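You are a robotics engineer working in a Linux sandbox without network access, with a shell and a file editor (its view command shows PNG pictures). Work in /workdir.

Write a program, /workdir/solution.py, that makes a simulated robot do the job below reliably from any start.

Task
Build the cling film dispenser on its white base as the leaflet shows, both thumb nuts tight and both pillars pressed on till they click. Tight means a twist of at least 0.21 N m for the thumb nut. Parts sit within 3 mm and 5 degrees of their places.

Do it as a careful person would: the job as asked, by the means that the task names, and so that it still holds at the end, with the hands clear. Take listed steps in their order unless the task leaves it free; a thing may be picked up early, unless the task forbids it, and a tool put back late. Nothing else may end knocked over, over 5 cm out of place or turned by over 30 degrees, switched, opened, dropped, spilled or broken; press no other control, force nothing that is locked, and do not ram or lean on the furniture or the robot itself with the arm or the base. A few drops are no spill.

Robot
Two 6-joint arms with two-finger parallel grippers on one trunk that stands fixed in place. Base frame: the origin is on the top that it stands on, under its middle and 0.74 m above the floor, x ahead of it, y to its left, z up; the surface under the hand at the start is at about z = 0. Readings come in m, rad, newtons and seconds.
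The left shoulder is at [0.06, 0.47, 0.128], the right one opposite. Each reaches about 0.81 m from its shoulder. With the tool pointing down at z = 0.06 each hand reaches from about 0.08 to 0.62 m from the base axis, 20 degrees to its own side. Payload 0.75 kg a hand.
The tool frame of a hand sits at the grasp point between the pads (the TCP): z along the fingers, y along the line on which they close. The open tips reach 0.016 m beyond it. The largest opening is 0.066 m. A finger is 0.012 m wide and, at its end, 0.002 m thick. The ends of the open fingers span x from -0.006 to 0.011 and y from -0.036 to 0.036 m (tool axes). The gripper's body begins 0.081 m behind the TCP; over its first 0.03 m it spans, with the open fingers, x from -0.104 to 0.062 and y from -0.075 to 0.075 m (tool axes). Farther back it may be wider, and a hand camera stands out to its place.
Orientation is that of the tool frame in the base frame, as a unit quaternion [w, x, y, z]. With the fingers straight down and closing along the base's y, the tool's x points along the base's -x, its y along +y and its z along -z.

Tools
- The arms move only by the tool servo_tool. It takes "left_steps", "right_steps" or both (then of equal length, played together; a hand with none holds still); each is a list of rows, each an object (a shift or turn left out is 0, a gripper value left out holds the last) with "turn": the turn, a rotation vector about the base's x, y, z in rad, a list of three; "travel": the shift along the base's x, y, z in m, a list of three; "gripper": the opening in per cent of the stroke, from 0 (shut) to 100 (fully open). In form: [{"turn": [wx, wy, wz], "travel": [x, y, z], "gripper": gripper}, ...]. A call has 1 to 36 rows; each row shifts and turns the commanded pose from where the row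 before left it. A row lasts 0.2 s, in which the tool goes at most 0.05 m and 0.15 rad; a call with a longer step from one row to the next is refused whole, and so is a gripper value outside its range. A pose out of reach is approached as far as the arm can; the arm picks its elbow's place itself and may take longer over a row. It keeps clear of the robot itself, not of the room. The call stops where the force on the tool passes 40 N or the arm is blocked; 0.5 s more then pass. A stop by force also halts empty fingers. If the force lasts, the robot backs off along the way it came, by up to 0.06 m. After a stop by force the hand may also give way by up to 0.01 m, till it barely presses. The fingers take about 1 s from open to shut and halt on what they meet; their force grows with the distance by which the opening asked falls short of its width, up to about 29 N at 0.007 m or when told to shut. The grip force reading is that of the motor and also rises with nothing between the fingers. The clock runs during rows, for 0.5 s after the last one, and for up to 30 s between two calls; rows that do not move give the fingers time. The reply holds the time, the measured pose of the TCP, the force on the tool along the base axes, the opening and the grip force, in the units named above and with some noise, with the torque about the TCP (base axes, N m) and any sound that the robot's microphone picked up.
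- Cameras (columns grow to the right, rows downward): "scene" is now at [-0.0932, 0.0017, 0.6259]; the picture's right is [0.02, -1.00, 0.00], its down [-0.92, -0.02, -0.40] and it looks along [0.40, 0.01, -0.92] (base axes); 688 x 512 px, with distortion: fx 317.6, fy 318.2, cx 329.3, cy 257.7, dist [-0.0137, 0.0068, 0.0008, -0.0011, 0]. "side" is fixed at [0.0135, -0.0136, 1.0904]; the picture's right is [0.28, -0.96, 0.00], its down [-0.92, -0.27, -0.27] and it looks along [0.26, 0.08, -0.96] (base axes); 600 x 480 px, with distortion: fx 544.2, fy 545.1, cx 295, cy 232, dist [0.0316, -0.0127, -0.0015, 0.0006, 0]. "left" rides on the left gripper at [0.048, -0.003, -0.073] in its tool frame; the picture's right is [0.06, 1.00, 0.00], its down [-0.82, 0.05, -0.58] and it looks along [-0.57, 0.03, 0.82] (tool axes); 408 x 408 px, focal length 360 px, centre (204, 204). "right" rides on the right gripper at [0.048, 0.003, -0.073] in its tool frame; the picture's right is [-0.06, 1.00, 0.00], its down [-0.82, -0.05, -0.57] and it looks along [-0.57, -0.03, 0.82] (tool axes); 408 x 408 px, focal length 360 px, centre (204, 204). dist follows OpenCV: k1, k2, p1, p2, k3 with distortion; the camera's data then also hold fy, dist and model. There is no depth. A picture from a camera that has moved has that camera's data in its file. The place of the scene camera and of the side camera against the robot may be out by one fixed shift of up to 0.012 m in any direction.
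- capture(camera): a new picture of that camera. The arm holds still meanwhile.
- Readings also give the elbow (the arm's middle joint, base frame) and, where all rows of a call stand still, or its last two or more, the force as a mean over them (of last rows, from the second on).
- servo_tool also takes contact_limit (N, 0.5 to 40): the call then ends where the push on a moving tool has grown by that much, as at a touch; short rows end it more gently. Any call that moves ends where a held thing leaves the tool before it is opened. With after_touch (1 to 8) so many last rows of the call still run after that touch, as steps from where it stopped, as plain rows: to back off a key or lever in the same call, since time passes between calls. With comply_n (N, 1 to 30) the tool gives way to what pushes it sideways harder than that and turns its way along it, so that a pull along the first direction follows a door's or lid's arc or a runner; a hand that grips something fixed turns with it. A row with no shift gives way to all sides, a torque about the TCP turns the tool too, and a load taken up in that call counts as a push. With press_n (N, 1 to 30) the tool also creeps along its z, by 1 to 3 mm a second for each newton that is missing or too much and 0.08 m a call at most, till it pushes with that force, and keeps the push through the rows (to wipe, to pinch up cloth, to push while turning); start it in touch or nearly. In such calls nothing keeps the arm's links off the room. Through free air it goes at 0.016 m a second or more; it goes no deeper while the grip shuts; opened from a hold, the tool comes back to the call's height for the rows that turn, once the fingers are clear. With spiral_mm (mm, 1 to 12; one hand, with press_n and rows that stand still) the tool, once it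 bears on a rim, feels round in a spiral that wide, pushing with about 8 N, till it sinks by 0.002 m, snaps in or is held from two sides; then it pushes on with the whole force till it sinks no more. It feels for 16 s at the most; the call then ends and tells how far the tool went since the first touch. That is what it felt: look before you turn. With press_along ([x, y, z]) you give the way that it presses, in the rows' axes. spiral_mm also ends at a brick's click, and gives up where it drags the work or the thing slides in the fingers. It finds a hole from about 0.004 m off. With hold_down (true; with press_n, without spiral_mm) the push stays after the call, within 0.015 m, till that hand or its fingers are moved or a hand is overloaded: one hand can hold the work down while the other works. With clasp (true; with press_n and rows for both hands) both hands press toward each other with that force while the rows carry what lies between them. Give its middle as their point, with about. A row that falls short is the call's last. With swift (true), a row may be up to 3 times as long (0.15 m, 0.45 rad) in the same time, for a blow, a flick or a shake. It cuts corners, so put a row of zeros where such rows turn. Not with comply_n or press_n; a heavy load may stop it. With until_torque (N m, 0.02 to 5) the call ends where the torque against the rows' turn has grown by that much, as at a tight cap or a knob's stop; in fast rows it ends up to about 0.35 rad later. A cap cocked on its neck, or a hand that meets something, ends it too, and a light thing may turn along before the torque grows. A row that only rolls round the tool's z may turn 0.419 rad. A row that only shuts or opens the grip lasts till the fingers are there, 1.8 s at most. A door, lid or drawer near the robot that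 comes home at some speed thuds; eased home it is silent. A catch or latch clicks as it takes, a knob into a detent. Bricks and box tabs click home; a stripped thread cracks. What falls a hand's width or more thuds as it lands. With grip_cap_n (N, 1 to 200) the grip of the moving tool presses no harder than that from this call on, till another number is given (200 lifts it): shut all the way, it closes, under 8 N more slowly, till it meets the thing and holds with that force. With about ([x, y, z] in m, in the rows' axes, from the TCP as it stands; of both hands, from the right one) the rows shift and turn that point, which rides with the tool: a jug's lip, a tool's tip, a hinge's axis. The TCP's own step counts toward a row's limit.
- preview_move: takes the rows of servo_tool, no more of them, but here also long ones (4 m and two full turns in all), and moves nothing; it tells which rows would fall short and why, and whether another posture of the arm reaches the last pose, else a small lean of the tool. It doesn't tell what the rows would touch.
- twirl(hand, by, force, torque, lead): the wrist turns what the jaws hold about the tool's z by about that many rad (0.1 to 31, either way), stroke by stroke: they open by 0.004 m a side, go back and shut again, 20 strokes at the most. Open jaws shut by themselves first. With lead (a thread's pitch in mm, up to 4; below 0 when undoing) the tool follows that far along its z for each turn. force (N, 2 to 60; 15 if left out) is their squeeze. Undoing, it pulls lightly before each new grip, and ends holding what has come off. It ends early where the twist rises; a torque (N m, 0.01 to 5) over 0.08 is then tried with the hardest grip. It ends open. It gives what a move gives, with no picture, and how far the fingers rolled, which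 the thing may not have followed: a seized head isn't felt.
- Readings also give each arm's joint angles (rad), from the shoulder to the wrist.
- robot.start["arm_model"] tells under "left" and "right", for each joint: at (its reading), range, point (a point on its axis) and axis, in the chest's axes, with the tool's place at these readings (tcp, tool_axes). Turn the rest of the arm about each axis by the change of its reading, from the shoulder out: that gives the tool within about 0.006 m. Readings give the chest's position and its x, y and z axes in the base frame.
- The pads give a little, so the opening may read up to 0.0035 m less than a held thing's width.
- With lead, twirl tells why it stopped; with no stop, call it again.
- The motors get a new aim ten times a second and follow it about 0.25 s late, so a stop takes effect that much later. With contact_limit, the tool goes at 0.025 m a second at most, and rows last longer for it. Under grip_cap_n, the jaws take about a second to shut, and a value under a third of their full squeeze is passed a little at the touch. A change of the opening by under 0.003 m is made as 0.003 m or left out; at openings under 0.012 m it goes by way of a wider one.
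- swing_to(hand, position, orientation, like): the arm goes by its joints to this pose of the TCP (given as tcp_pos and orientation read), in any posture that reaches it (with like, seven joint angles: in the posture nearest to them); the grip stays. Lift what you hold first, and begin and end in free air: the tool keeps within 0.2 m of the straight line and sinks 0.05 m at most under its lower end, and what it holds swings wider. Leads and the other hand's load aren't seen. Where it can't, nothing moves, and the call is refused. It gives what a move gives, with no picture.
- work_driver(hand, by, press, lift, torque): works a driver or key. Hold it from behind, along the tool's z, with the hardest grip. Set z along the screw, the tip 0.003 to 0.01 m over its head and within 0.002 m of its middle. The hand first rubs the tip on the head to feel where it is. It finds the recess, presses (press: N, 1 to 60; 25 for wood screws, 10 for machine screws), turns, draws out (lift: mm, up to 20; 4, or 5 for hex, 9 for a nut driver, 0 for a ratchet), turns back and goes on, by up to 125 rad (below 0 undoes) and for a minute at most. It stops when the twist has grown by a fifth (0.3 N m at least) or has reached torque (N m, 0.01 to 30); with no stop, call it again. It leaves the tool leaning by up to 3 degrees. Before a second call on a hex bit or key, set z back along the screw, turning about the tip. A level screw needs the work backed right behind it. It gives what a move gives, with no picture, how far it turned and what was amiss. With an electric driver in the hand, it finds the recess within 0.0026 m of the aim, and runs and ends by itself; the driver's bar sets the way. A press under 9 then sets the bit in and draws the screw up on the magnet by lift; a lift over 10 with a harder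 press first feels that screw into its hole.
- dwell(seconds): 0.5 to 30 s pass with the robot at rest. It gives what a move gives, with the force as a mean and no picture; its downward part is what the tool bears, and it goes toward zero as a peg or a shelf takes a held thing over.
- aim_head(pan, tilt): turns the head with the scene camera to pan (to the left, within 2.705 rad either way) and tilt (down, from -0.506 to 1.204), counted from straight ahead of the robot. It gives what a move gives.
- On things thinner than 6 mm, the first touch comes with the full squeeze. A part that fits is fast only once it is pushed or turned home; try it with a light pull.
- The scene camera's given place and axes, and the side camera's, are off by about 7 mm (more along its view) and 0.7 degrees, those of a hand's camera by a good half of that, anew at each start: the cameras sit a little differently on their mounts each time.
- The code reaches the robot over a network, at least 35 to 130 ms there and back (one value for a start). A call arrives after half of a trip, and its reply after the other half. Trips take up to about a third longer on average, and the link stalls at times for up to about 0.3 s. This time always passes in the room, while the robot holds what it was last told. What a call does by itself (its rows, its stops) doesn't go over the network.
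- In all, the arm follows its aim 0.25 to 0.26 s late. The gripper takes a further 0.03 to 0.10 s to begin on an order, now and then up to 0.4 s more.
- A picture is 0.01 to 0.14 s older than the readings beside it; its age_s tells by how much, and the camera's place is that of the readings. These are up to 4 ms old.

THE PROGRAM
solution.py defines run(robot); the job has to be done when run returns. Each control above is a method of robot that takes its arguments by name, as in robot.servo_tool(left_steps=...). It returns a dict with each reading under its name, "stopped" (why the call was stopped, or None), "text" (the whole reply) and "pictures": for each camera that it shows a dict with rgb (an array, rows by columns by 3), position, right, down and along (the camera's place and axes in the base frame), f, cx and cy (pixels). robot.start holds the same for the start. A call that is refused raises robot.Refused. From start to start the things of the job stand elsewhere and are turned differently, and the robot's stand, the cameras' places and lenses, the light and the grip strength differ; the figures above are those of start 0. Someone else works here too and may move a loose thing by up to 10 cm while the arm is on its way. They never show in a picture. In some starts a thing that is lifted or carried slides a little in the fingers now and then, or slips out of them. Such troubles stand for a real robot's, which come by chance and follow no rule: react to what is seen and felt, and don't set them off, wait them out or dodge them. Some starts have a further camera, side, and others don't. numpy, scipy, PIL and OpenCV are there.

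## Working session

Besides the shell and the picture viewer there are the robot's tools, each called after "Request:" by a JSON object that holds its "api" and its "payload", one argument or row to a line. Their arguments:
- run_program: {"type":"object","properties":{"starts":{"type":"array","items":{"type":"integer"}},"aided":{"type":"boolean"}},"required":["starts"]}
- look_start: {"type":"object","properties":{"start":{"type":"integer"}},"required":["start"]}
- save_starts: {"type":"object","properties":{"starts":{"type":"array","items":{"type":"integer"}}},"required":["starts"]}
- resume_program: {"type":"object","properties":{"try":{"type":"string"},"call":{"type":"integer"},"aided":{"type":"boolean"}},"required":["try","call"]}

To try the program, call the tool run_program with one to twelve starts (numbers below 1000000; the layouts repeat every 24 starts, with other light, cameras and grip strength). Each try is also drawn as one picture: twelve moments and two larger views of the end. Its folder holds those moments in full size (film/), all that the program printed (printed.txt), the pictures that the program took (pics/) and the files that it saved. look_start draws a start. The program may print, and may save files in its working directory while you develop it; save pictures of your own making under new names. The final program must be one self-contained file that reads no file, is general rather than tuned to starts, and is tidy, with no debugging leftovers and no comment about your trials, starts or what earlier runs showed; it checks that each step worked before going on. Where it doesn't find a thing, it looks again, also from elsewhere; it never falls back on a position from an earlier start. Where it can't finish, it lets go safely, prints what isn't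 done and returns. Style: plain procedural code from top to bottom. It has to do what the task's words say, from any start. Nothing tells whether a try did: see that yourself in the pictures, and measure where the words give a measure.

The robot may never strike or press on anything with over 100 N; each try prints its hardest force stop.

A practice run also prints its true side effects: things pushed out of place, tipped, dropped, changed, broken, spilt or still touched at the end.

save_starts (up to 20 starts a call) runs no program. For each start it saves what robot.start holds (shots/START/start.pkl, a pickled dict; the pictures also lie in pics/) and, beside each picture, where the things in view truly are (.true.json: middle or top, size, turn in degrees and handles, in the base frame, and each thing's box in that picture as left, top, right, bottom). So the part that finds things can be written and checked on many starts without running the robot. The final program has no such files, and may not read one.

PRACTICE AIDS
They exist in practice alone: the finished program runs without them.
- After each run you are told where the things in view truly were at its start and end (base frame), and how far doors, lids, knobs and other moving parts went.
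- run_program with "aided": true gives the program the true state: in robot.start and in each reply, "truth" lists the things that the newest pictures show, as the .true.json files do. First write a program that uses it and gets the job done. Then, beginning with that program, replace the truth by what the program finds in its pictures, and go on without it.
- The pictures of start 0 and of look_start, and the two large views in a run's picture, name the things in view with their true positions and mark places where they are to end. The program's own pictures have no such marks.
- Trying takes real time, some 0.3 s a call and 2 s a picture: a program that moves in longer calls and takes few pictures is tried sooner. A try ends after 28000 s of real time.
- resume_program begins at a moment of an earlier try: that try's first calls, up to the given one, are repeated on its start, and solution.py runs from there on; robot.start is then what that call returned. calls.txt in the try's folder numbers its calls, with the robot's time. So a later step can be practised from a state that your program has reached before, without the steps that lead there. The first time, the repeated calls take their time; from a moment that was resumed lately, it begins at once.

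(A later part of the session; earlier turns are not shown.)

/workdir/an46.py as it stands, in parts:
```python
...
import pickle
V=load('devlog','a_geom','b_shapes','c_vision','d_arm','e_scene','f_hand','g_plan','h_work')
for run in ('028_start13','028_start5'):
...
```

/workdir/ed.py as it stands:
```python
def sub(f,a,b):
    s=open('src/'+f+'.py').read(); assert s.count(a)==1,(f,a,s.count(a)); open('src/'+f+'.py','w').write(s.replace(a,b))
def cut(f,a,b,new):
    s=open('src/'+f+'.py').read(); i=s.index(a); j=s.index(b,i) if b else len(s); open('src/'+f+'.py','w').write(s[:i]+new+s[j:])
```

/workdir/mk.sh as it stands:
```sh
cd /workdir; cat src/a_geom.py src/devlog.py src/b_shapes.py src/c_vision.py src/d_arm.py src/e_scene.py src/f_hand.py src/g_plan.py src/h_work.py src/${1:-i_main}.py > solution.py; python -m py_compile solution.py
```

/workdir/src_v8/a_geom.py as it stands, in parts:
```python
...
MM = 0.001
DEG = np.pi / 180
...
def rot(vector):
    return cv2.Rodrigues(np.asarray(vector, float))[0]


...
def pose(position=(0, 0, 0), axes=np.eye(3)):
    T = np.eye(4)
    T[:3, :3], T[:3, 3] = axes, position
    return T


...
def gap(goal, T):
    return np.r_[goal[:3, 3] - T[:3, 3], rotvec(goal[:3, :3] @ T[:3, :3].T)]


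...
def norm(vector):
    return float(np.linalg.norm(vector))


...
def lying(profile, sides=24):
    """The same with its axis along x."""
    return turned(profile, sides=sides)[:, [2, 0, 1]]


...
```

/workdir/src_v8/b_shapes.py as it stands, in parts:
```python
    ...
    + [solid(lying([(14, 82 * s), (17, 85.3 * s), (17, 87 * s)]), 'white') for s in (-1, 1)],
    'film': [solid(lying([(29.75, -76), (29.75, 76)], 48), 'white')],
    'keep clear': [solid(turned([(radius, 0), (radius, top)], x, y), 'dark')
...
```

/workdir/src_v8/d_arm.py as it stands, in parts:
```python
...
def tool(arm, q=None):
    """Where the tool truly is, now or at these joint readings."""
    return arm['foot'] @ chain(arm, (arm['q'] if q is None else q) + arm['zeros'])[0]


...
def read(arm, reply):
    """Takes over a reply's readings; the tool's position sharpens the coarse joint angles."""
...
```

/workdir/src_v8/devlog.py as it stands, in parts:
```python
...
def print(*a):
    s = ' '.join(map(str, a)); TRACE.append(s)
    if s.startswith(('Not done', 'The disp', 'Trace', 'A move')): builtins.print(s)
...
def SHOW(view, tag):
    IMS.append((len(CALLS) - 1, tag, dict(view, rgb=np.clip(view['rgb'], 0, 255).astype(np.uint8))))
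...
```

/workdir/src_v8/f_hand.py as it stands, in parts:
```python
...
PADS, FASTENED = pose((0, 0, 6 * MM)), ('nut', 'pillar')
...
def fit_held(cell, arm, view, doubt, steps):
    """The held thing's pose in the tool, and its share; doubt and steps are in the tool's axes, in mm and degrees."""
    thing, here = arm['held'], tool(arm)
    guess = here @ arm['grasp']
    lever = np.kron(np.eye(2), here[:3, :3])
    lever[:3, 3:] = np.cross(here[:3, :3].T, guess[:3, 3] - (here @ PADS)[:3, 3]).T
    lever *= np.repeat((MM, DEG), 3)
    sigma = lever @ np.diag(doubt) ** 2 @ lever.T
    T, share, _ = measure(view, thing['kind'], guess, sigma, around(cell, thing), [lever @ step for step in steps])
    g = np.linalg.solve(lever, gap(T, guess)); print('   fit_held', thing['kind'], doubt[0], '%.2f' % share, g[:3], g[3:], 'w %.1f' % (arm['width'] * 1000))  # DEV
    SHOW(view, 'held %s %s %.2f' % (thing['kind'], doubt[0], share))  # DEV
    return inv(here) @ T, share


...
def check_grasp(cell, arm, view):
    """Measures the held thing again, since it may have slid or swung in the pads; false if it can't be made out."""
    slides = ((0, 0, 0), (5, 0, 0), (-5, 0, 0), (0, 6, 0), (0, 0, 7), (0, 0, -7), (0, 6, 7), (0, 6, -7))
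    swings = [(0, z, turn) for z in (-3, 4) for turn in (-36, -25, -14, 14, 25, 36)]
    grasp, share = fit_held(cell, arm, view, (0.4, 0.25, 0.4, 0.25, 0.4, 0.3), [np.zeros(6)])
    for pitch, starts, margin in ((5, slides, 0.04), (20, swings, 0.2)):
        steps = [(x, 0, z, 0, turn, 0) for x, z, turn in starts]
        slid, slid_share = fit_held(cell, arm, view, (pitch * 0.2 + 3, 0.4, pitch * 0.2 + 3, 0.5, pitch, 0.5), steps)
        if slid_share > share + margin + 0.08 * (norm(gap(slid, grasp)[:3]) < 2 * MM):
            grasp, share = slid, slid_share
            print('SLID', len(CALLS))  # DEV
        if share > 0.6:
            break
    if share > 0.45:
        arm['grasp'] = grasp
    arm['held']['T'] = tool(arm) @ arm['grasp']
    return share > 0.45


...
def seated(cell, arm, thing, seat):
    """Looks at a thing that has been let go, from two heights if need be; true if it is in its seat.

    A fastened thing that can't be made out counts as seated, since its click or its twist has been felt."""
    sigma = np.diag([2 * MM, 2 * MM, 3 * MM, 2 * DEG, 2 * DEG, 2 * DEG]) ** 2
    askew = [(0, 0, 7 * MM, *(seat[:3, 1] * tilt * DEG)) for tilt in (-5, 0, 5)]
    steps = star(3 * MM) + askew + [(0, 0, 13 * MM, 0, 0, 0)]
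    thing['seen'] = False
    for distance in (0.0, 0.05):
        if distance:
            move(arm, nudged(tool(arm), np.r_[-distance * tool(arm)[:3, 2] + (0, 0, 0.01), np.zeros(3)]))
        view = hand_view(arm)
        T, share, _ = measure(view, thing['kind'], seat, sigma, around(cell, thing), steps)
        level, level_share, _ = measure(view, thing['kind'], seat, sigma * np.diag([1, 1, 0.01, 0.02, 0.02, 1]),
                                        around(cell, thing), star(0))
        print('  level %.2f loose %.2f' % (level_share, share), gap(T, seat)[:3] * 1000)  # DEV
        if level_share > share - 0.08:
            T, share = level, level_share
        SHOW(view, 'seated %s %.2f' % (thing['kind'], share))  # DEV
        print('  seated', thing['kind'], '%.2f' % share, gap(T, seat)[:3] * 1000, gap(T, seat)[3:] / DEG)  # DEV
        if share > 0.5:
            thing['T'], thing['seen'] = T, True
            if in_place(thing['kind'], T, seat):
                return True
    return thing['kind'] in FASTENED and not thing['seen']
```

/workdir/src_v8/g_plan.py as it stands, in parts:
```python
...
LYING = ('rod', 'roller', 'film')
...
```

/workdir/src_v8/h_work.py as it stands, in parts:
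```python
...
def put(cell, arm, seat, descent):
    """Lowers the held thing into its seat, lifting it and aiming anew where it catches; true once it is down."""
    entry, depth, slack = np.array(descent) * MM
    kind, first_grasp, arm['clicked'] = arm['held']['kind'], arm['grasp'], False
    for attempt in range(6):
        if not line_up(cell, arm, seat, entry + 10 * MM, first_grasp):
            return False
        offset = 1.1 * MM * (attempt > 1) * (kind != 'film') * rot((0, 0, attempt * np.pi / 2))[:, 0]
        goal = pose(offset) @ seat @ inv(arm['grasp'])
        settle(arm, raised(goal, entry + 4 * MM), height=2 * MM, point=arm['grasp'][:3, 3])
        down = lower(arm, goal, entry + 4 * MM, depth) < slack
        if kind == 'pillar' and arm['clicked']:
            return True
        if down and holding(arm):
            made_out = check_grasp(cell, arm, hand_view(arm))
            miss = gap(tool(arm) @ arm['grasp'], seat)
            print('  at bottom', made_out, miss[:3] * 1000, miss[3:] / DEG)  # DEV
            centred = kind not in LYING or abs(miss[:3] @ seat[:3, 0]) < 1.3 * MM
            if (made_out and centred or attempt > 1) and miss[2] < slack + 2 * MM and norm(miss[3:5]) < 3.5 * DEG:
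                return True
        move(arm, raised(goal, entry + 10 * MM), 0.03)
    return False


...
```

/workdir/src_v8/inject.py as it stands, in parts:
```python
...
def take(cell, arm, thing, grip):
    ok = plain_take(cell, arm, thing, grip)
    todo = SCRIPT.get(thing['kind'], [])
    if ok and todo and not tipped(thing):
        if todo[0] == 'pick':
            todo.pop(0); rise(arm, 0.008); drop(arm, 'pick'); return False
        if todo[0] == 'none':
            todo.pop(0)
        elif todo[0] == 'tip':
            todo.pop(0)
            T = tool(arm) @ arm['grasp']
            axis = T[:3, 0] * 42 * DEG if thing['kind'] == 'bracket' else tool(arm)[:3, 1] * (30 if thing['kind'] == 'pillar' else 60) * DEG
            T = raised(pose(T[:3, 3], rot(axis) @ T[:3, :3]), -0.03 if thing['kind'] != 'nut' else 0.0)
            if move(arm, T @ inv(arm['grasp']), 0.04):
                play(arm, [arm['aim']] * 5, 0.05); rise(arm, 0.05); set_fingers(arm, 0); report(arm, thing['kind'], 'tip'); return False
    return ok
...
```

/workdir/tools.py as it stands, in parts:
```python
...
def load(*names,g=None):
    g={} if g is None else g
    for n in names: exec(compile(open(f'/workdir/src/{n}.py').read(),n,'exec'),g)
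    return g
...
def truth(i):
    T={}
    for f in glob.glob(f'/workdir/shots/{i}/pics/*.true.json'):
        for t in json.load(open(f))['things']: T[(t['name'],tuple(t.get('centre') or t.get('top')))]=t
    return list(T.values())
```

```bash
cd /workdir && cat > e7.py <<'EOF'
from ed import *
sub('f_hand', '''    """The held thing's pose in the tool, and its share; doubt and steps are in the tool's axes, in mm and degrees."""
    thing, here = arm['held'], tool(arm)
    guess = here @ arm['grasp']
    lever = np.kron(np.eye(2), here[:3, :3])
    lever[:3, 3:] = np.cross(here[:3, :3].T, guess[:3, 3] - (here @ PADS)[:3, 3]).T
''', '''    """The held thing's pose in the tool, and its share.

    Doubt and steps are in mm and degrees, along these axes: level between the pads, across them, down between them."""
    thing, here = arm['held'], tool(arm)
    guess, level = here @ arm['grasp'], np.cross((0, 0, 1), here[:3, 1])
    axes = np.array([level / norm(level), here[:3, 1], np.cross(level / norm(level), here[:3, 1])])
    lever = np.kron(np.eye(2), axes.T)
    lever[:3, 3:] = np.cross(axes, guess[:3, 3] - (here @ PADS)[:3, 3]).T
''')
sub('f_hand', '''    for pitch, starts, margin in ((5, slides, 0.04), (20, swings, 0.2)):
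        steps = [(x, 0, z, 0, turn, 0) for x, z, turn in starts]
        slid, slid_share = fit_held(cell, arm, view, (pitch * 0.2 + 3, 0.4, pitch * 0.2 + 3, 0.5, pitch, 0.5), steps)
''', '''    for reach, pitch, starts, margin in ((4, 5, slides, 0.04), (7, 20, swings, 0.2)):
        # A picture taken along a lying thing can't tell a shift along it from a tilt; things slide downward.
        doubt = (0.15 * reach if arm['held']['kind'] in LYING else reach, 0.4, reach, 0.5, pitch, 0.5)
        slid, slid_share = fit_held(cell, arm, view, doubt, [(x, 0, z, 0, turn, 0) for x, z, turn in starts])
''')
sub('f_hand', "print('   fit_held', thing['kind'], doubt[0],", "print('   fit_held', thing['kind'], doubt[2],")
sub('f_hand', "SHOW(view, 'held %s %s %.2f' % (thing['kind'], doubt[0], share))", "SHOW(view, 'held %s %s %.2f' % (thing['kind'], doubt[2], share))")
sub('f_hand', "        if level_share > share - 0.08:\n", "        if level_share > share - (0.02 if thing['kind'] in LYING else 0.08):\n")
sub('h_work', '''            miss = gap(tool(arm) @ arm['grasp'], seat)
            print('  at bottom', made_out, miss[:3] * 1000, miss[3:] / DEG)  # DEV
            centred = kind not in LYING or abs(miss[:3] @ seat[:3, 0]) < 1.3 * MM
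            if (made_out and centred or attempt > 1) and miss[2] < slack + 2 * MM and norm(miss[3:5]) < 3.5 * DEG:
                return True
''', '''            miss = gap(arm['held']['T'], seat)
            print('  at bottom', made_out, miss[:3] * 1000, miss[3:] / DEG)  # DEV
            centred = kind not in LYING or abs(miss[:3] @ seat[:3, 0]) < 1.3 * MM
            if kind in LYING and miss[2] > 3.5 * MM:
                # The end that stays up has caught on its bracket, so the next aim is shifted away from it.
                seat = seat @ pose((-3 * MM * np.clip(arm['held']['T'][2, 0] / (3.5 * DEG), -1, 1), 0, 0))
            elif (made_out and centred or attempt > 1) and miss[2] < slack + 2 * MM and norm(miss[3:5]) < 3.5 * DEG:
                return True
''')
EOF
python e7.py; for s in 103 104 105 111 113; do echo == $s; grep -n -B7 -A3 -E "CARRY FAILED|NOT BUILT  " runs/029_start$s/trace.txt | grep -v -E "lower|stroke|load" | cut -c1-190 | head -60; done
```

```text
== 103
32-survey rin(91,-226,96;0.1) bra(383,-319,159;0.1) pil(301,-146,0;0.3) pil(151,-102,0;0.3) nut(216,-213,-2;0.3) nut(236,-152,-1;0.2) rod(271,472,58;0.1) rod(419,381,58;0.1) fil(478,339,58;0
33-carry left bracket cost 1.1  lean 10.0 q [ 1.1   0.64  1.11 -0.13  1.31  1.14] [ 0.87  0.3   1.68 -0.12  1.05  0.94] 65
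34-  locate bracket 0.99 [ 0.63  0.38 -0.08] [-0.04  0.22  0.01] sd [0.18 0.1  0.29]
35-  gripped bracket w 5.6 [-0.81  0.09  0.71] [0.05 0.17 0.24]
36-   fit_held bracket 0.7 0.96 [-0.01  0.01 -0.25] [-0.01  0.07  0.1 ] w 5.6
37-   >> 72 servo_tool ['stopped in row 10 (left hand): the held thing left the tool; the commanded pose is now the measured one']
38-STOPPED stopped in row 10 (left hand): the held thing left the tool; the commanded pose is now the measured one
39:CARRY FAILED   73
40-   options [(1.96, 0.03, 0), (1.02, 0.2, 90), (1.03, 0.2, 75), (0.99, 0.21, 58)]
41-  look over bracket [ 0.33 -0.  ] [(array([337.96, -36.23,   9.98]), 1, np.False_, 0.03)] 79
42:NOT BUILT  80
43-survey rin(91,-226,96;0.1) bra(336,-35,0;0.1) bra(383,-319,159;0.1) pil(302,-146,0;0.3) pil(151,-102,0;0.3) nut(216,-213,-2;0.3) nut(236,-152,-1;0.2) rod(271,472,58;0.1) rod(419,381,58;0.
44-carry left bracket cost 4.5  lean 20.0 q [ 1.18  0.74  0.96 -0.31  1.32  1.27] [ 0.94  0.25  1.79 -0.32  0.92  1.13] 81
45-  locate bracket 0.99 [ 0.22 -0.37 -0.05] [-0.05  0.17  0.09] sd [0.32 0.13 0.31]
--
58-  at bottom True [ 0.06 -0.38  0.21] [0.32 0.06 0.01]
59-  level 0.97 loose 0.97 [0.52 0.23 0.08]
60-  seated bracket 0.97 [0.35 0.2  0.  ] [-0.12  0.07  0.22]
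61-Done: left side bracket
62-survey rin(91,-226,96;0.1) bra(383,-319,159;0.1) pil(301,-146,0;0.3) pil(151,-102,0;0.3) nut(216,-214,-2;0.2) nut(236,-152,-1;0.2) rod(419,382,58;0.1) rod(271,472,58;0.1) fil(478,339,58;0
63-carry right bracket cost 0.3  lean 0.0 q [0.41 0.11 1.97 0.05 1.06 0.8 ] [0.93 0.63 1.1  0.05 1.4  0.97] 111
64-  locate bracket 0.08 [ 3.42 -7.06  0.  ] [-0.    0.01  7.82] sd [0.98 0.68 0.35]
65:CARRY FAILED   113
66-   options [(1.95, 0.05, 0), (1.15, 0.23, 90), (0.77, 0.35, 75), (0.72, 0.43, 58)]
67-  look over bracket [ 0.38 -0.32] [(array([ 329.92, -369.16,   -0.  ]), 167, np.False_, 0.05)] 117
68:NOT BUILT  118
69-survey rin(91,-226,96;0.1) bra(328,-368,166;0.0) pil(302,-146,0;0.3) pil(151,-102,0;0.3) nut(216,-213,-3;0.2) nut(236,-153,-1;0.2) rod(271,471,58;0.1) rod(419,382,58;0.1) fil(478,339,58;0
70-carry right bracket cost 0.3  lean 0.0 q [ 0.33 -0.1   2.22  0.05  1.01  0.6 ] [0.93 0.63 1.1  0.05 1.4  0.97] 119
71-  locate bracket 1.00 [ 0.98  0.63 -0.14] [-0.01  0.23  0.29] sd [0.19 0.13 0.31]
--
261-survey rin(91,-226,96;0.1) rod(271,472,58;0.1) rod(419,382,58;0.1) fil(478,339,58;0.2) rol(315,437,58;0.2) rol(368,405,58;0.2)
262-carry right ring cost 2.1  lean -8.0 q [ 1.39 -0.23  2.57  0.    0.93 -0.23] [ 1.19  0.62  1.19  0.    1.46 -0.33] 561
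263-  locate ring 0.95 [ 2.79 -1.27  0.18] [0.11 0.18 0.05] sd [0.05 0.09 0.15]
264-  gripped ring w 25.3 [-0.17  0.34  0.87] [ 0.64 -0.04 -0.06]
265-   fit_held ring 0.7 0.87 [ 0.09  0.08 -0.38] [-0.29  0.25 -0.11] w 25.3
266-   >> 569 servo_tool ['stopped in row 9 (right hand): the held thing left the tool; the commanded pose is now the measured one']
267-STOPPED stopped in row 9 (right hand): the held thing left the tool; the commanded pose is now the measured one
268:CARRY FAILED   570
269:NOT BUILT  575
270-survey rin(91,-228,96;0.1) rod(271,472,58;0.1) rod(419,382,58;0.1) fil(478,339,58;0.2) rol(315,437,58;0.2) rol(368,405,58;0.2)
271-carry right ring cost 3.8  lean -8.0 q [ 1.39 -0.23  2.57  0.    0.93 -0.22] [ 1.19  0.62  1.19  0.    1.46 -0.33] 576
272-  locate ring 0.92 [ 2.81 -1.04  0.4 ] [ 0.16  0.26 -0.15] sd [0.06 0.09 0.15]
--
289-carry left roller cost 0.6  lean 0.0 q [ 0.11 -0.12  2.42  0.04  0.82  1.15] [ 0.95  0.58  1.21 -0.12  1.24 -0.57] 601
290-  locate roller 1.00 [ 0.77 -1.76  0.1 ] [ 0.04 -0.04 -0.09] sd [0.22 0.33 0.32]
291-  locate roller 1.00 [-0.2  -0.06  0.02] [-0.07  0.04  0.03] sd [0.21 0.33 0.25]
292-  gripped roller w 23.0 [ 0.42  0.01 -0.56] [-0.13  0.3   0.19]
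293-   fit_held roller 0.7 0.97 [ 0.62  0.18 -0.03] [0.03 0.22 0.19] w 23.0
294-   >> 610 servo_tool ['stopped in row 8 (left hand): the held thing left the tool; the commanded pose is now the measured one']
295-STOPPED stopped in row 8 (left hand): the held thing left the tool; the commanded pose is now the measured one
296:CARRY FAILED   611
297:NOT BUILT  616
298-survey rod(271,472,58;0.1) rod(419,382,58;0.1) fil(478,339,58;0.2) rol(315,437,58;0.2) rol(368,405,58;0.2)
299-carry left roller cost 0.6  lean 0.0 q [0.19 0.05 2.22 0.04 0.86 1.23] [ 0.95  0.58  1.21 -0.12  1.24 -0.57] 617
300-  locate roller 1.00 [ 0.67 -2.05  0.08] [ 0.06 -0.04  0.18] sd [0.22 0.33 0.32]
== 104
29-   fit_held bracket 0.4 0.88 [ 0.06 -0.    0.03] [ 0.21  0.1  -0.01] w 5.4
30-   fit_held bracket 4.0 0.93 [ 0.13  0.02 -0.12] [0.27 0.11 0.01] w 5.4
31-  at bottom True [0.15 0.82 0.62] [ 0.07 -0.09  0.01]
32-NOT BUILT relay 63
33-survey rin(277,-393,53;0.1) bra(443,-299,-151;0.1) pil(136,-219,0;0.3) pil(267,-183,0;0.3) nut(372,-19,0;0.2) nut(84,-138,-1;0.2) rod(245,413,72;0.1) rod(410,362,72;0.1) fil(484,354,72;0.
34-carry left bracket cost 1.5  lean 10.0 q [ 1.14  0.68  1.03 -0.2   1.31  1.22] [ 0.91  0.29  1.68 -0.19  1.02  1.03] 64
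35-  locate bracket 0.07 [-4.29 -6.82 -0.01] [-0.   -0.01  3.73] sd [0.87 0.29 0.35]
36:CARRY FAILED   66
37-   options [(1.04, 0.29, 0), (0.84, 0.31, 90), (0.86, 0.32, 75), (0.83, 0.37, 58)]
38-  look over bracket [ 0.33 -0.  ] [(array([355.14,  85.19,  10.  ]), -178, np.False_, 0.29)] 70
39:NOT BUILT  71
40-survey rin(277,-393,53;0.1) bra(443,-299,-151;0.1) bra(355,48,2;0.1) pil(136,-219,0;0.3) pil(267,-183,0;0.3) nut(399,34,0;0.2) nut(84,-137,-1;0.2) rod(245,413,72;0.1) rod(410,362,72;0.1) 
41-carry left bracket cost 0.4  lean 0.0 q [ 0.99  0.63  1.11 -0.04  1.36  1.08] [ 0.85  0.36  1.56 -0.04  1.18  0.89] 72
42-  locate bracket 0.98 [ 0.42 -0.78 -0.17] [0.07 0.28 0.18] sd [0.2  0.12 0.31]
== 105
33-   fit_held bracket 0.4 0.89 [-0.06  0.01  0.05] [-0.19  0.44 -0.05] w 5.5
34-   fit_held bracket 4.0 0.94 [-0.75 -0.04  1.27] [-0.5   0.9   0.01] w 5.5
35-  at bottom True [1.35 1.59 1.49] [0.49 0.01 0.13]
36-NOT BUILT relay 65
37-survey rin(244,-372,93;0.1) bra(501,-266,-176;0.1) pil(250,-170,0;0.3) pil(136,-42,0;0.3) nut(117,-124,-1;0.1) nut(177,-211,1;0.1) rod(400,420,111;0.1) rod(240,355,111;0.2) fil(470,447,11
38-carry left bracket cost 1.2  lean 10.0 q [ 1.11  0.66  1.08 -0.17  1.33  1.18] [ 0.88  0.3   1.67 -0.16  1.06  0.98] 66
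39-  locate bracket 0.00 [-0.04  0.03 -0.  ] [-0.   -0.    0.01] sd [6.55 5.29 0.35]
40:CARRY FAILED   68
41-   options [(1.9, 0.09, 0), (0.99, 0.24, 90), (0.96, 0.34, 75), (0.88, 0.42, 58)]
42-  look over bracket [0.33 0.  ] [(array([327.3 , 101.23,   9.99]), -1, np.False_, 0.09)] 72
43:NOT BUILT  73
44-survey rin(244,-372,93;0.1) bra(501,-266,-176;0.1) bra(326,102,0;0.1) pil(250,-170,0;0.3) pil(136,-42,0;0.3) nut(117,-124,0;0.1) nut(177,-211,1;0.1) rod(400,420,111;0.1) rod(240,356,111;0
45-carry left bracket cost 0.2  lean 0.0 q [ 0.96  0.39  1.51 -0.    1.23  0.97] [ 0.82  0.37  1.55 -0.    1.22  0.85] 74
46-  locate bracket 0.98 [ 0.65 -0.7  -0.19] [ 0.02  0.14 -0.2 ] sd [0.17 0.11 0.31]
--
237-survey rin(244,-372,93;0.1) rod(400,420,110;0.1) rod(241,354,111;0.2) fil(470,447,114;0.2) rol(291,376,111;0.1) rol(349,399,111;0.2)
238-carry right ring cost 2.4  lean -8.0 q [ 0.27 -0.29  2.63 -0.1   0.84 -1.22] [ 1.18  0.61  1.2   0.03  1.45 -0.38] 520
239-  locate ring 0.90 [0.47 1.44 0.11] [0.15 0.35 0.01] sd [0.05 0.09 0.16]
240-  gripped ring w 25.3 [ 0.16 -0.28  0.17] [ 0.04 -0.1   0.13]
241-   fit_held ring 0.7 0.79 [ 0.09 -0.02 -0.3 ] [-0.15  0.18  0.07] w 25.3
242-   >> 529 servo_tool ['stopped in row 10 (right hand): the held thing left the tool; the commanded pose is now the measured one']
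243-STOPPED stopped in row 10 (right hand): the held thing left the tool; the commanded pose is now the measured one
244:CARRY FAILED   530
245:NOT BUILT  535
246-survey rin(246,-375,92;0.1) rod(400,420,111;0.1) rod(240,356,111;0.2) fil(470,447,114;0.2) rol(291,376,111;0.1) rol(349,399,111;0.2)
247-carry right ring cost 2.8  lean -8.0 q [ 0.57 -0.19  2.53  0.26  0.72  1.99] [ 1.18  0.61  1.2   0.03  1.45 -0.38] 536
248-  locate ring 0.90 [0.3  0.33 0.08] [-0.04  0.3  -0.17] sd [0.05 0.1  0.16]
== 111
52-survey rin(242,-391,125;0.1) bra(443,-347,149;0.1) pil(142,-203,0;0.4) pil(152,-148,0;0.3) nut(235,-158,-1;0.2) nut(262,-242,-4;0.2) rod(428,411,101;0.1) rod(259,375,101;0.2) fil(507,434,
53-carry right bracket cost 0.3  lean 0.0 q [0.29 0.22 1.82 0.06 1.08 0.86] [0.94 0.62 1.12 0.05 1.37 0.95] 98
54-  locate bracket 0.94 [1.34 1.25 0.13] [-0.17  0.29  0.18] sd [0.14 0.11 0.25]
55-  gripped bracket w 5.3 [ 0.45 -0.12  1.04] [ 0.07  0.05 -0.13]
56-   fit_held bracket 0.7 0.92 [ 0.03  0.06 -0.16] [-0.03  0.09 -0.07] w 5.3
57-   >> 106 servo_tool ['stopped in row 10 (right hand): the held thing left the tool; the commanded pose is now the measured one']
58-STOPPED stopped in row 10 (right hand): the held thing left the tool; the commanded pose is now the measured one
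59:CARRY FAILED   107
60-   options [(1.97, 0.03, 0), (1.0, 0.21, 90), (1.0, 0.23, 75), (1.1, 0.22, 58)]
61-  look over bracket [ 0.45 -0.35] [(array([ 460.52, -315.18,    0.01]), 145, np.False_, 0.03)] 113
62:NOT BUILT  114
63-survey rin(242,-391,125;0.1) bra(459,-316,145;0.1) pil(142,-203,0;0.4) pil(152,-148,0;0.3) nut(235,-158,-1;0.2) nut(262,-242,-3;0.2) rod(428,411,101;0.1) rod(259,374,101;0.2) fil(507,434,
64-carry right bracket cost 0.3  lean 0.0 q [0.35 0.29 1.71 0.06 1.12 0.98] [0.94 0.62 1.12 0.05 1.37 0.95] 115
65-  locate bracket 1.00 [ 0.76  1.16 -0.15] [-0.14  0.18 -0.08] sd [0.12 0.11 0.23]
66-  gripped bracket w 5.3 [ 0.32 -0.34 -0.66] [-0.16  0.04 -0.18]
67-   fit_held bracket 0.7 0.96 [ 0.07  0.04 -0.23] [-0.21  0.14 -0.07] w 5.3
68-   >> 122 servo_tool ['stopped in row 9 (right hand): the held thing left the tool; the commanded pose is now the measured one']
69-STOPPED stopped in row 9 (right hand): the held thing left the tool; the commanded pose is now the measured one
70:CARRY FAILED   123
71-   options [(1.82, 0.17, 0), (0.99, 0.23, 90), (1.0, 0.23, 75), (0.98, 0.25, 58)]
72-  look over bracket [ 0.46 -0.31] [(array([ 474.67, -293.06,    0.01]), 139, np.False_, 0.17)] 129
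73:NOT BUILT  130
74-survey rin(242,-391,125;0.1) bra(472,-294,139;0.1) pil(142,-203,0;0.4) pil(152,-148,0;0.3) nut(235,-158,-2;0.2) nut(262,-242,-2;0.2) rod(428,411,102;0.1) rod(259,374,102;0.2) fil(506,433,
75-carry right bracket cost 0.3  lean 0.0 q [0.39 0.35 1.61 0.06 1.15 1.12] [0.94 0.62 1.12 0.05 1.37 0.95] 131
76-  locate bracket 1.00 [ 1.64  0.93 -0.1 ] [-0.15  0.17 -0.18] sd [0.12 0.12 0.24]
== 113
366-   fit_held rod 0.4 0.96 [ 0.16 -0.01  0.07] [0.02 0.32 0.16] w 12.0
367-   fit_held rod 4.0 0.96 [ 2.06 -0.   -0.5 ] [0.03 0.01 0.16] w 12.0
368-  at bottom True [ 0.19 -1.1   0.25] [ 0.01 -0.4  -0.06]
369-  level 1.00 loose 1.00 [ 0.66 -0.58  0.92]
370-  seated rod 1.00 [ 0.77 -2.1   0.13] [-0.08  0.   -0.43]
371-  level 1.00 loose 1.00 [ 0.75 -0.97  0.92]
372-  seated rod 1.00 [ 0.88 -2.13  0.05] [-0.05  0.   -0.48]
373:NOT BUILT  709
374-survey fil(384,290,100;0.1)
375-carry right rod cost 6.9  lean 0.0 q [ 1.09  0.46  1.41 -0.17  1.2  -0.41] [ 1.1   0.46  1.41 -0.17  1.2  -0.42] 710
376-  locate rod 1.00 [-0.73  0.31  0.02] [ 0.02 -0.    0.1 ] sd [0.11 0.54 0.34]
```

```bash
cd /workdir && python - <<'EOF'
import glob,re,collections
N=collections.Counter();S=collections.Counter();seen=set();ev=[]
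for f in sorted(glob.glob('/workdir/runs/01[0-9]_start*/trace.txt')+glob.glob('/workdir/runs/02[0-9]_start*/trace.txt')):
    t=open(f).read()
    if 'INJECT' in t: continue
    kind=None;n=0;g=0
    for l in t.split('\n'):
        if l.startswith('carry'): kind=l.split()[2]; n+=1; g=0
        if l.startswith('  gripped'): N[kind]+=1; g=1
        if l.startswith('  base') : g+=1
        if l.startswith('STOPPED') and 'left the tool' in l: S[kind]+=1; ev.append((f.split('/')[3],n,kind,l[8:26],g))
print(N,S)
for e in ev: print(e)
EOF
```

```text
Counter({'bracket': 185, 'nut': 146, 'rod': 125, 'pillar': 123, 'roller': 121, 'ring': 62, 'film': 57}) Counter({'rod': 6, 'bracket': 6, 'ring': 4, 'roller': 4, 'pillar': 1})
('014_start11', 12, 'rod', 'stopped in row 10 ', 1)
('014_start11', 14, 'rod', 'stopped in row 10 ', 1)
('014_start11', 15, 'rod', 'stopped in row 7 (', 1)
('014_start13', 9, 'ring', 'stopped in row 9 (', 1)
('014_start3', 8, 'ring', 'stopped in row 6 (', 1)
('015_start17', 9, 'roller', 'stopped in row 8 (', 1)
('015_start19', 13, 'rod', 'stopped in row 7 (', 1)
('015_start23', 2, 'bracket', 'stopped in row 8 (', 1)
('015_start23', 12, 'roller', 'stopped in row 7 (', 1)
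('017_start40', 12, 'rod', 'stopped in row 7 (', 1)
('020_start33', 7, 'pillar', 'stopped in row 21 ', 1)
('020_start34', 3, 'bracket', 'stopped in row 5 (', 1)
('020_start37', 11, 'roller', 'stopped in row 9 (', 1)
('027_start5', 1, 'bracket', 'stopped in row 10 ', 1)
('029_start103', 2, 'bracket', 'stopped in row 10 ', 1)
('029_start103', 10, 'ring', 'stopped in row 9 (', 1)
('029_start103', 12, 'roller', 'stopped in row 8 (', 1)
('029_start105', 9, 'ring', 'stopped in row 10 ', 1)
('029_start109', 12, 'rod', 'stopped in row 6 (', 1)
('029_start111', 3, 'bracket', 'stopped in row 10 ', 1)
('029_start111', 4, 'bracket', 'stopped in row 9 (', 1)
```

```bash
cd /workdir && ls runs/029_start112 | head; ls runs/029_start112/pics | tail -4; ls runs/029_start112/film | head -30; python - <<'EOF'
from tools import *
for t in truth(0): print({k:v for k,v in t.items() if k!='box'})
EOF
cat mki.sh
```

```text
calls.txt
film
film.png
log.pkl
pics
printed.txt
solution.py
trace.txt
757_left.json
757_left.png
762_left.json
762_left.png
00_0s.png
01_59s.png
02_121s.png
03_184s.png
04_276s.png
05_431s.png
06_663s.png
07_777s.png
08_960s.png
09_1143s.png
10_1334s.png
11_1561s.png
{'name': 'side bracket', 'centre': [0.371, -0.148, 0.039], 'size': [0.066, 0.132, 0.078], 'yaw': 87.0, 'tilt': 0, 'foot_top_z': [0.0, 0.078]}
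{'name': 'side bracket', 'centre': [0.374, -0.319, 0.039], 'size': [0.066, 0.132, 0.078], 'yaw': -124.0, 'tilt': 0, 'foot_top_z': [0.0, 0.078]}
{'name': 'cup ring', 'centre': [0.195, -0.322, 0.018], 'size': [0.162, 0.101, 0.008], 'yaw': -72.0, 'tilt': 0, 'foot_top_z': [0.014, 0.022]}
{'name': 'roller', 'centre': [0.328, 0.403, 0.026], 'size': [0.208, 0.034, 0.034], 'yaw': -89.0, 'tilt': 11, 'foot_top_z': [0.006, 0.046]}
{'name': 'guide rod', 'centre': [0.273, 0.402, 0.026], 'size': [0.208, 0.013, 0.013], 'yaw': -89.0, 'tilt': 10, 'foot_top_z': [0.018, 0.034]}
{'name': 'roller', 'centre': [0.39, 0.404, 0.026], 'size': [0.208, 0.034, 0.034], 'yaw': -89.0, 'tilt': 11, 'foot_top_z': [0.006, 0.046]}
{'name': 'guide rod', 'centre': [0.445, 0.404, 0.026], 'size': [0.208, 0.013, 0.013], 'yaw': -89.0, 'tilt': 10, 'foot_top_z': [0.018, 0.034]}
{'name': 'narrow film roll', 'centre': [0.518, 0.405, 0.037], 'size': [0.16, 0.06, 0.06], 'yaw': -89.0, 'tilt': 0, 'foot_top_z': [0.006, 0.067]}
{'name': 'thumb nut', 'centre': [0.067, -0.061, 0.01], 'size': [0.03, 0.03, 0.019], 'yaw': -98.0, 'tilt': 0, 'foot_top_z': [0.0, 0.019]}
{'name': 'pillar', 'centre': [0.255, -0.105, 0.029], 'size': [0.02, 0.02, 0.058], 'yaw': -73.0, 'tilt': 0, 'foot_top_z': [0.0, 0.058]}
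{'name': 'thumb nut', 'centre': [0.072, -0.112, 0.01], 'size': [0.03, 0.03, 0.019], 'yaw': -83.0, 'tilt': 0, 'foot_top_z': [0.0, 0.019]}
{'name': 'pillar', 'centre': [0.314, -0.227, 0.029], 'size': [0.02, 0.02, 0.058], 'yaw': -95.0, 'tilt': 0, 'foot_top_z': [0.0, 0.058]}
{'name': 'roller rack', 'centre': [0.401, 0.404, 0.016], 'size': [0.2, 0.287, 0.032], 'yaw': -89.0, 'tilt': 0, 'foot_top_z': [0.0, 0.032]}
{'name': 'leaflet', 'centre': [0.568, -0.097, 0.133], 'size': [0.42, 0.193, 0.265], 'yaw': -91.0, 'tilt': 0, 'foot_top_z': [0.0, 0.265]}
{'name': 'ring stand', 'centre': [0.195, -0.322, 0.007], 'size': [0.064, 0.12, 0.014], 'yaw': -72.0, 'tilt': 0, 'foot_top_z': [0.0, 0.014]}
cd /workdir; bash mk.sh; cat src/inject.py >> solution.py; echo "$1" >> solution.py; python -m py_compile solution.py
```

```bash
cd /workdir && python - <<'EOF'
from ed import *
sub('b_shapes', "lying([(29.75, -76), (29.75, 76)], 48)", "lying([(29.75, -75.2), (29.75, 75.2)], 48)")
sub('inject', """        if todo[0] == 'none':
""", """        if todo[0] == 'bias':
            todo.pop(0); b = random.choice((-1, 1)) * random.uniform(2.5, 4.5) * MM; print('INJECT bias', b * 1000)
            arm['grasp'] = arm['grasp'] @ pose((b, 0, 0)) @ pose(axes=rot((0, -b * 6.0, 0)))
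        elif todo[0] == 'none':
""")
EOF
python - <<'EOF'
# check the sign of the injected tilt: the far end should stay at the same place in the picture
from tools import *
V=load('devlog','a_geom','b_shapes','c_vision','d_arm')
C,L,I,cell=pickle.load(open('runs/029_start109/log.pkl','rb'))
view=[x for x in I if x[0]==684][0][2]; T=view['last'][-1]
for s in (0,1,-1):
    b=0.004*abs(s); U=T@V['pose']((b,0,0))@V['pose'](axes=V['rot']((0,-s*b*6,0)))
    print(s,V['project'](view,V['apply'](U,[(0.087,0,0),(-0.087,0,0)])))
EOF
```

```text
0 [[ 198.85696247  368.66284542]
 [ 270.33934906 -368.46952078]]
1 [[ 198.2574761   378.78380654]
 [ 263.35235403 -307.99383504]]
-1 [[ 198.44350907  369.07567413]
 [ 267.45418069 -326.30665332]]
```

```bash
cd /workdir && sed -i 's/rot((0, -b \* 6.0, 0))/rot((0, b * 6.0, 0))/' src/inject.py && bash mki.sh "SCRIPT.update({'rod':['bias']*2, 'roller':['bias']*2}); all_steps = job_steps; job_steps = lambda: all_steps()[:2] + all_steps()[7:]" && tail -3 solution.py
```

```text
        drop(arm, 'beside'); return False
    return plain_line_up(cell, arm, seat, height, first_grasp)
SCRIPT.update({'rod':['bias']*2, 'roller':['bias']*2}); all_steps = job_steps; job_steps = lambda: all_steps()[:2] + all_steps()[7:]
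```

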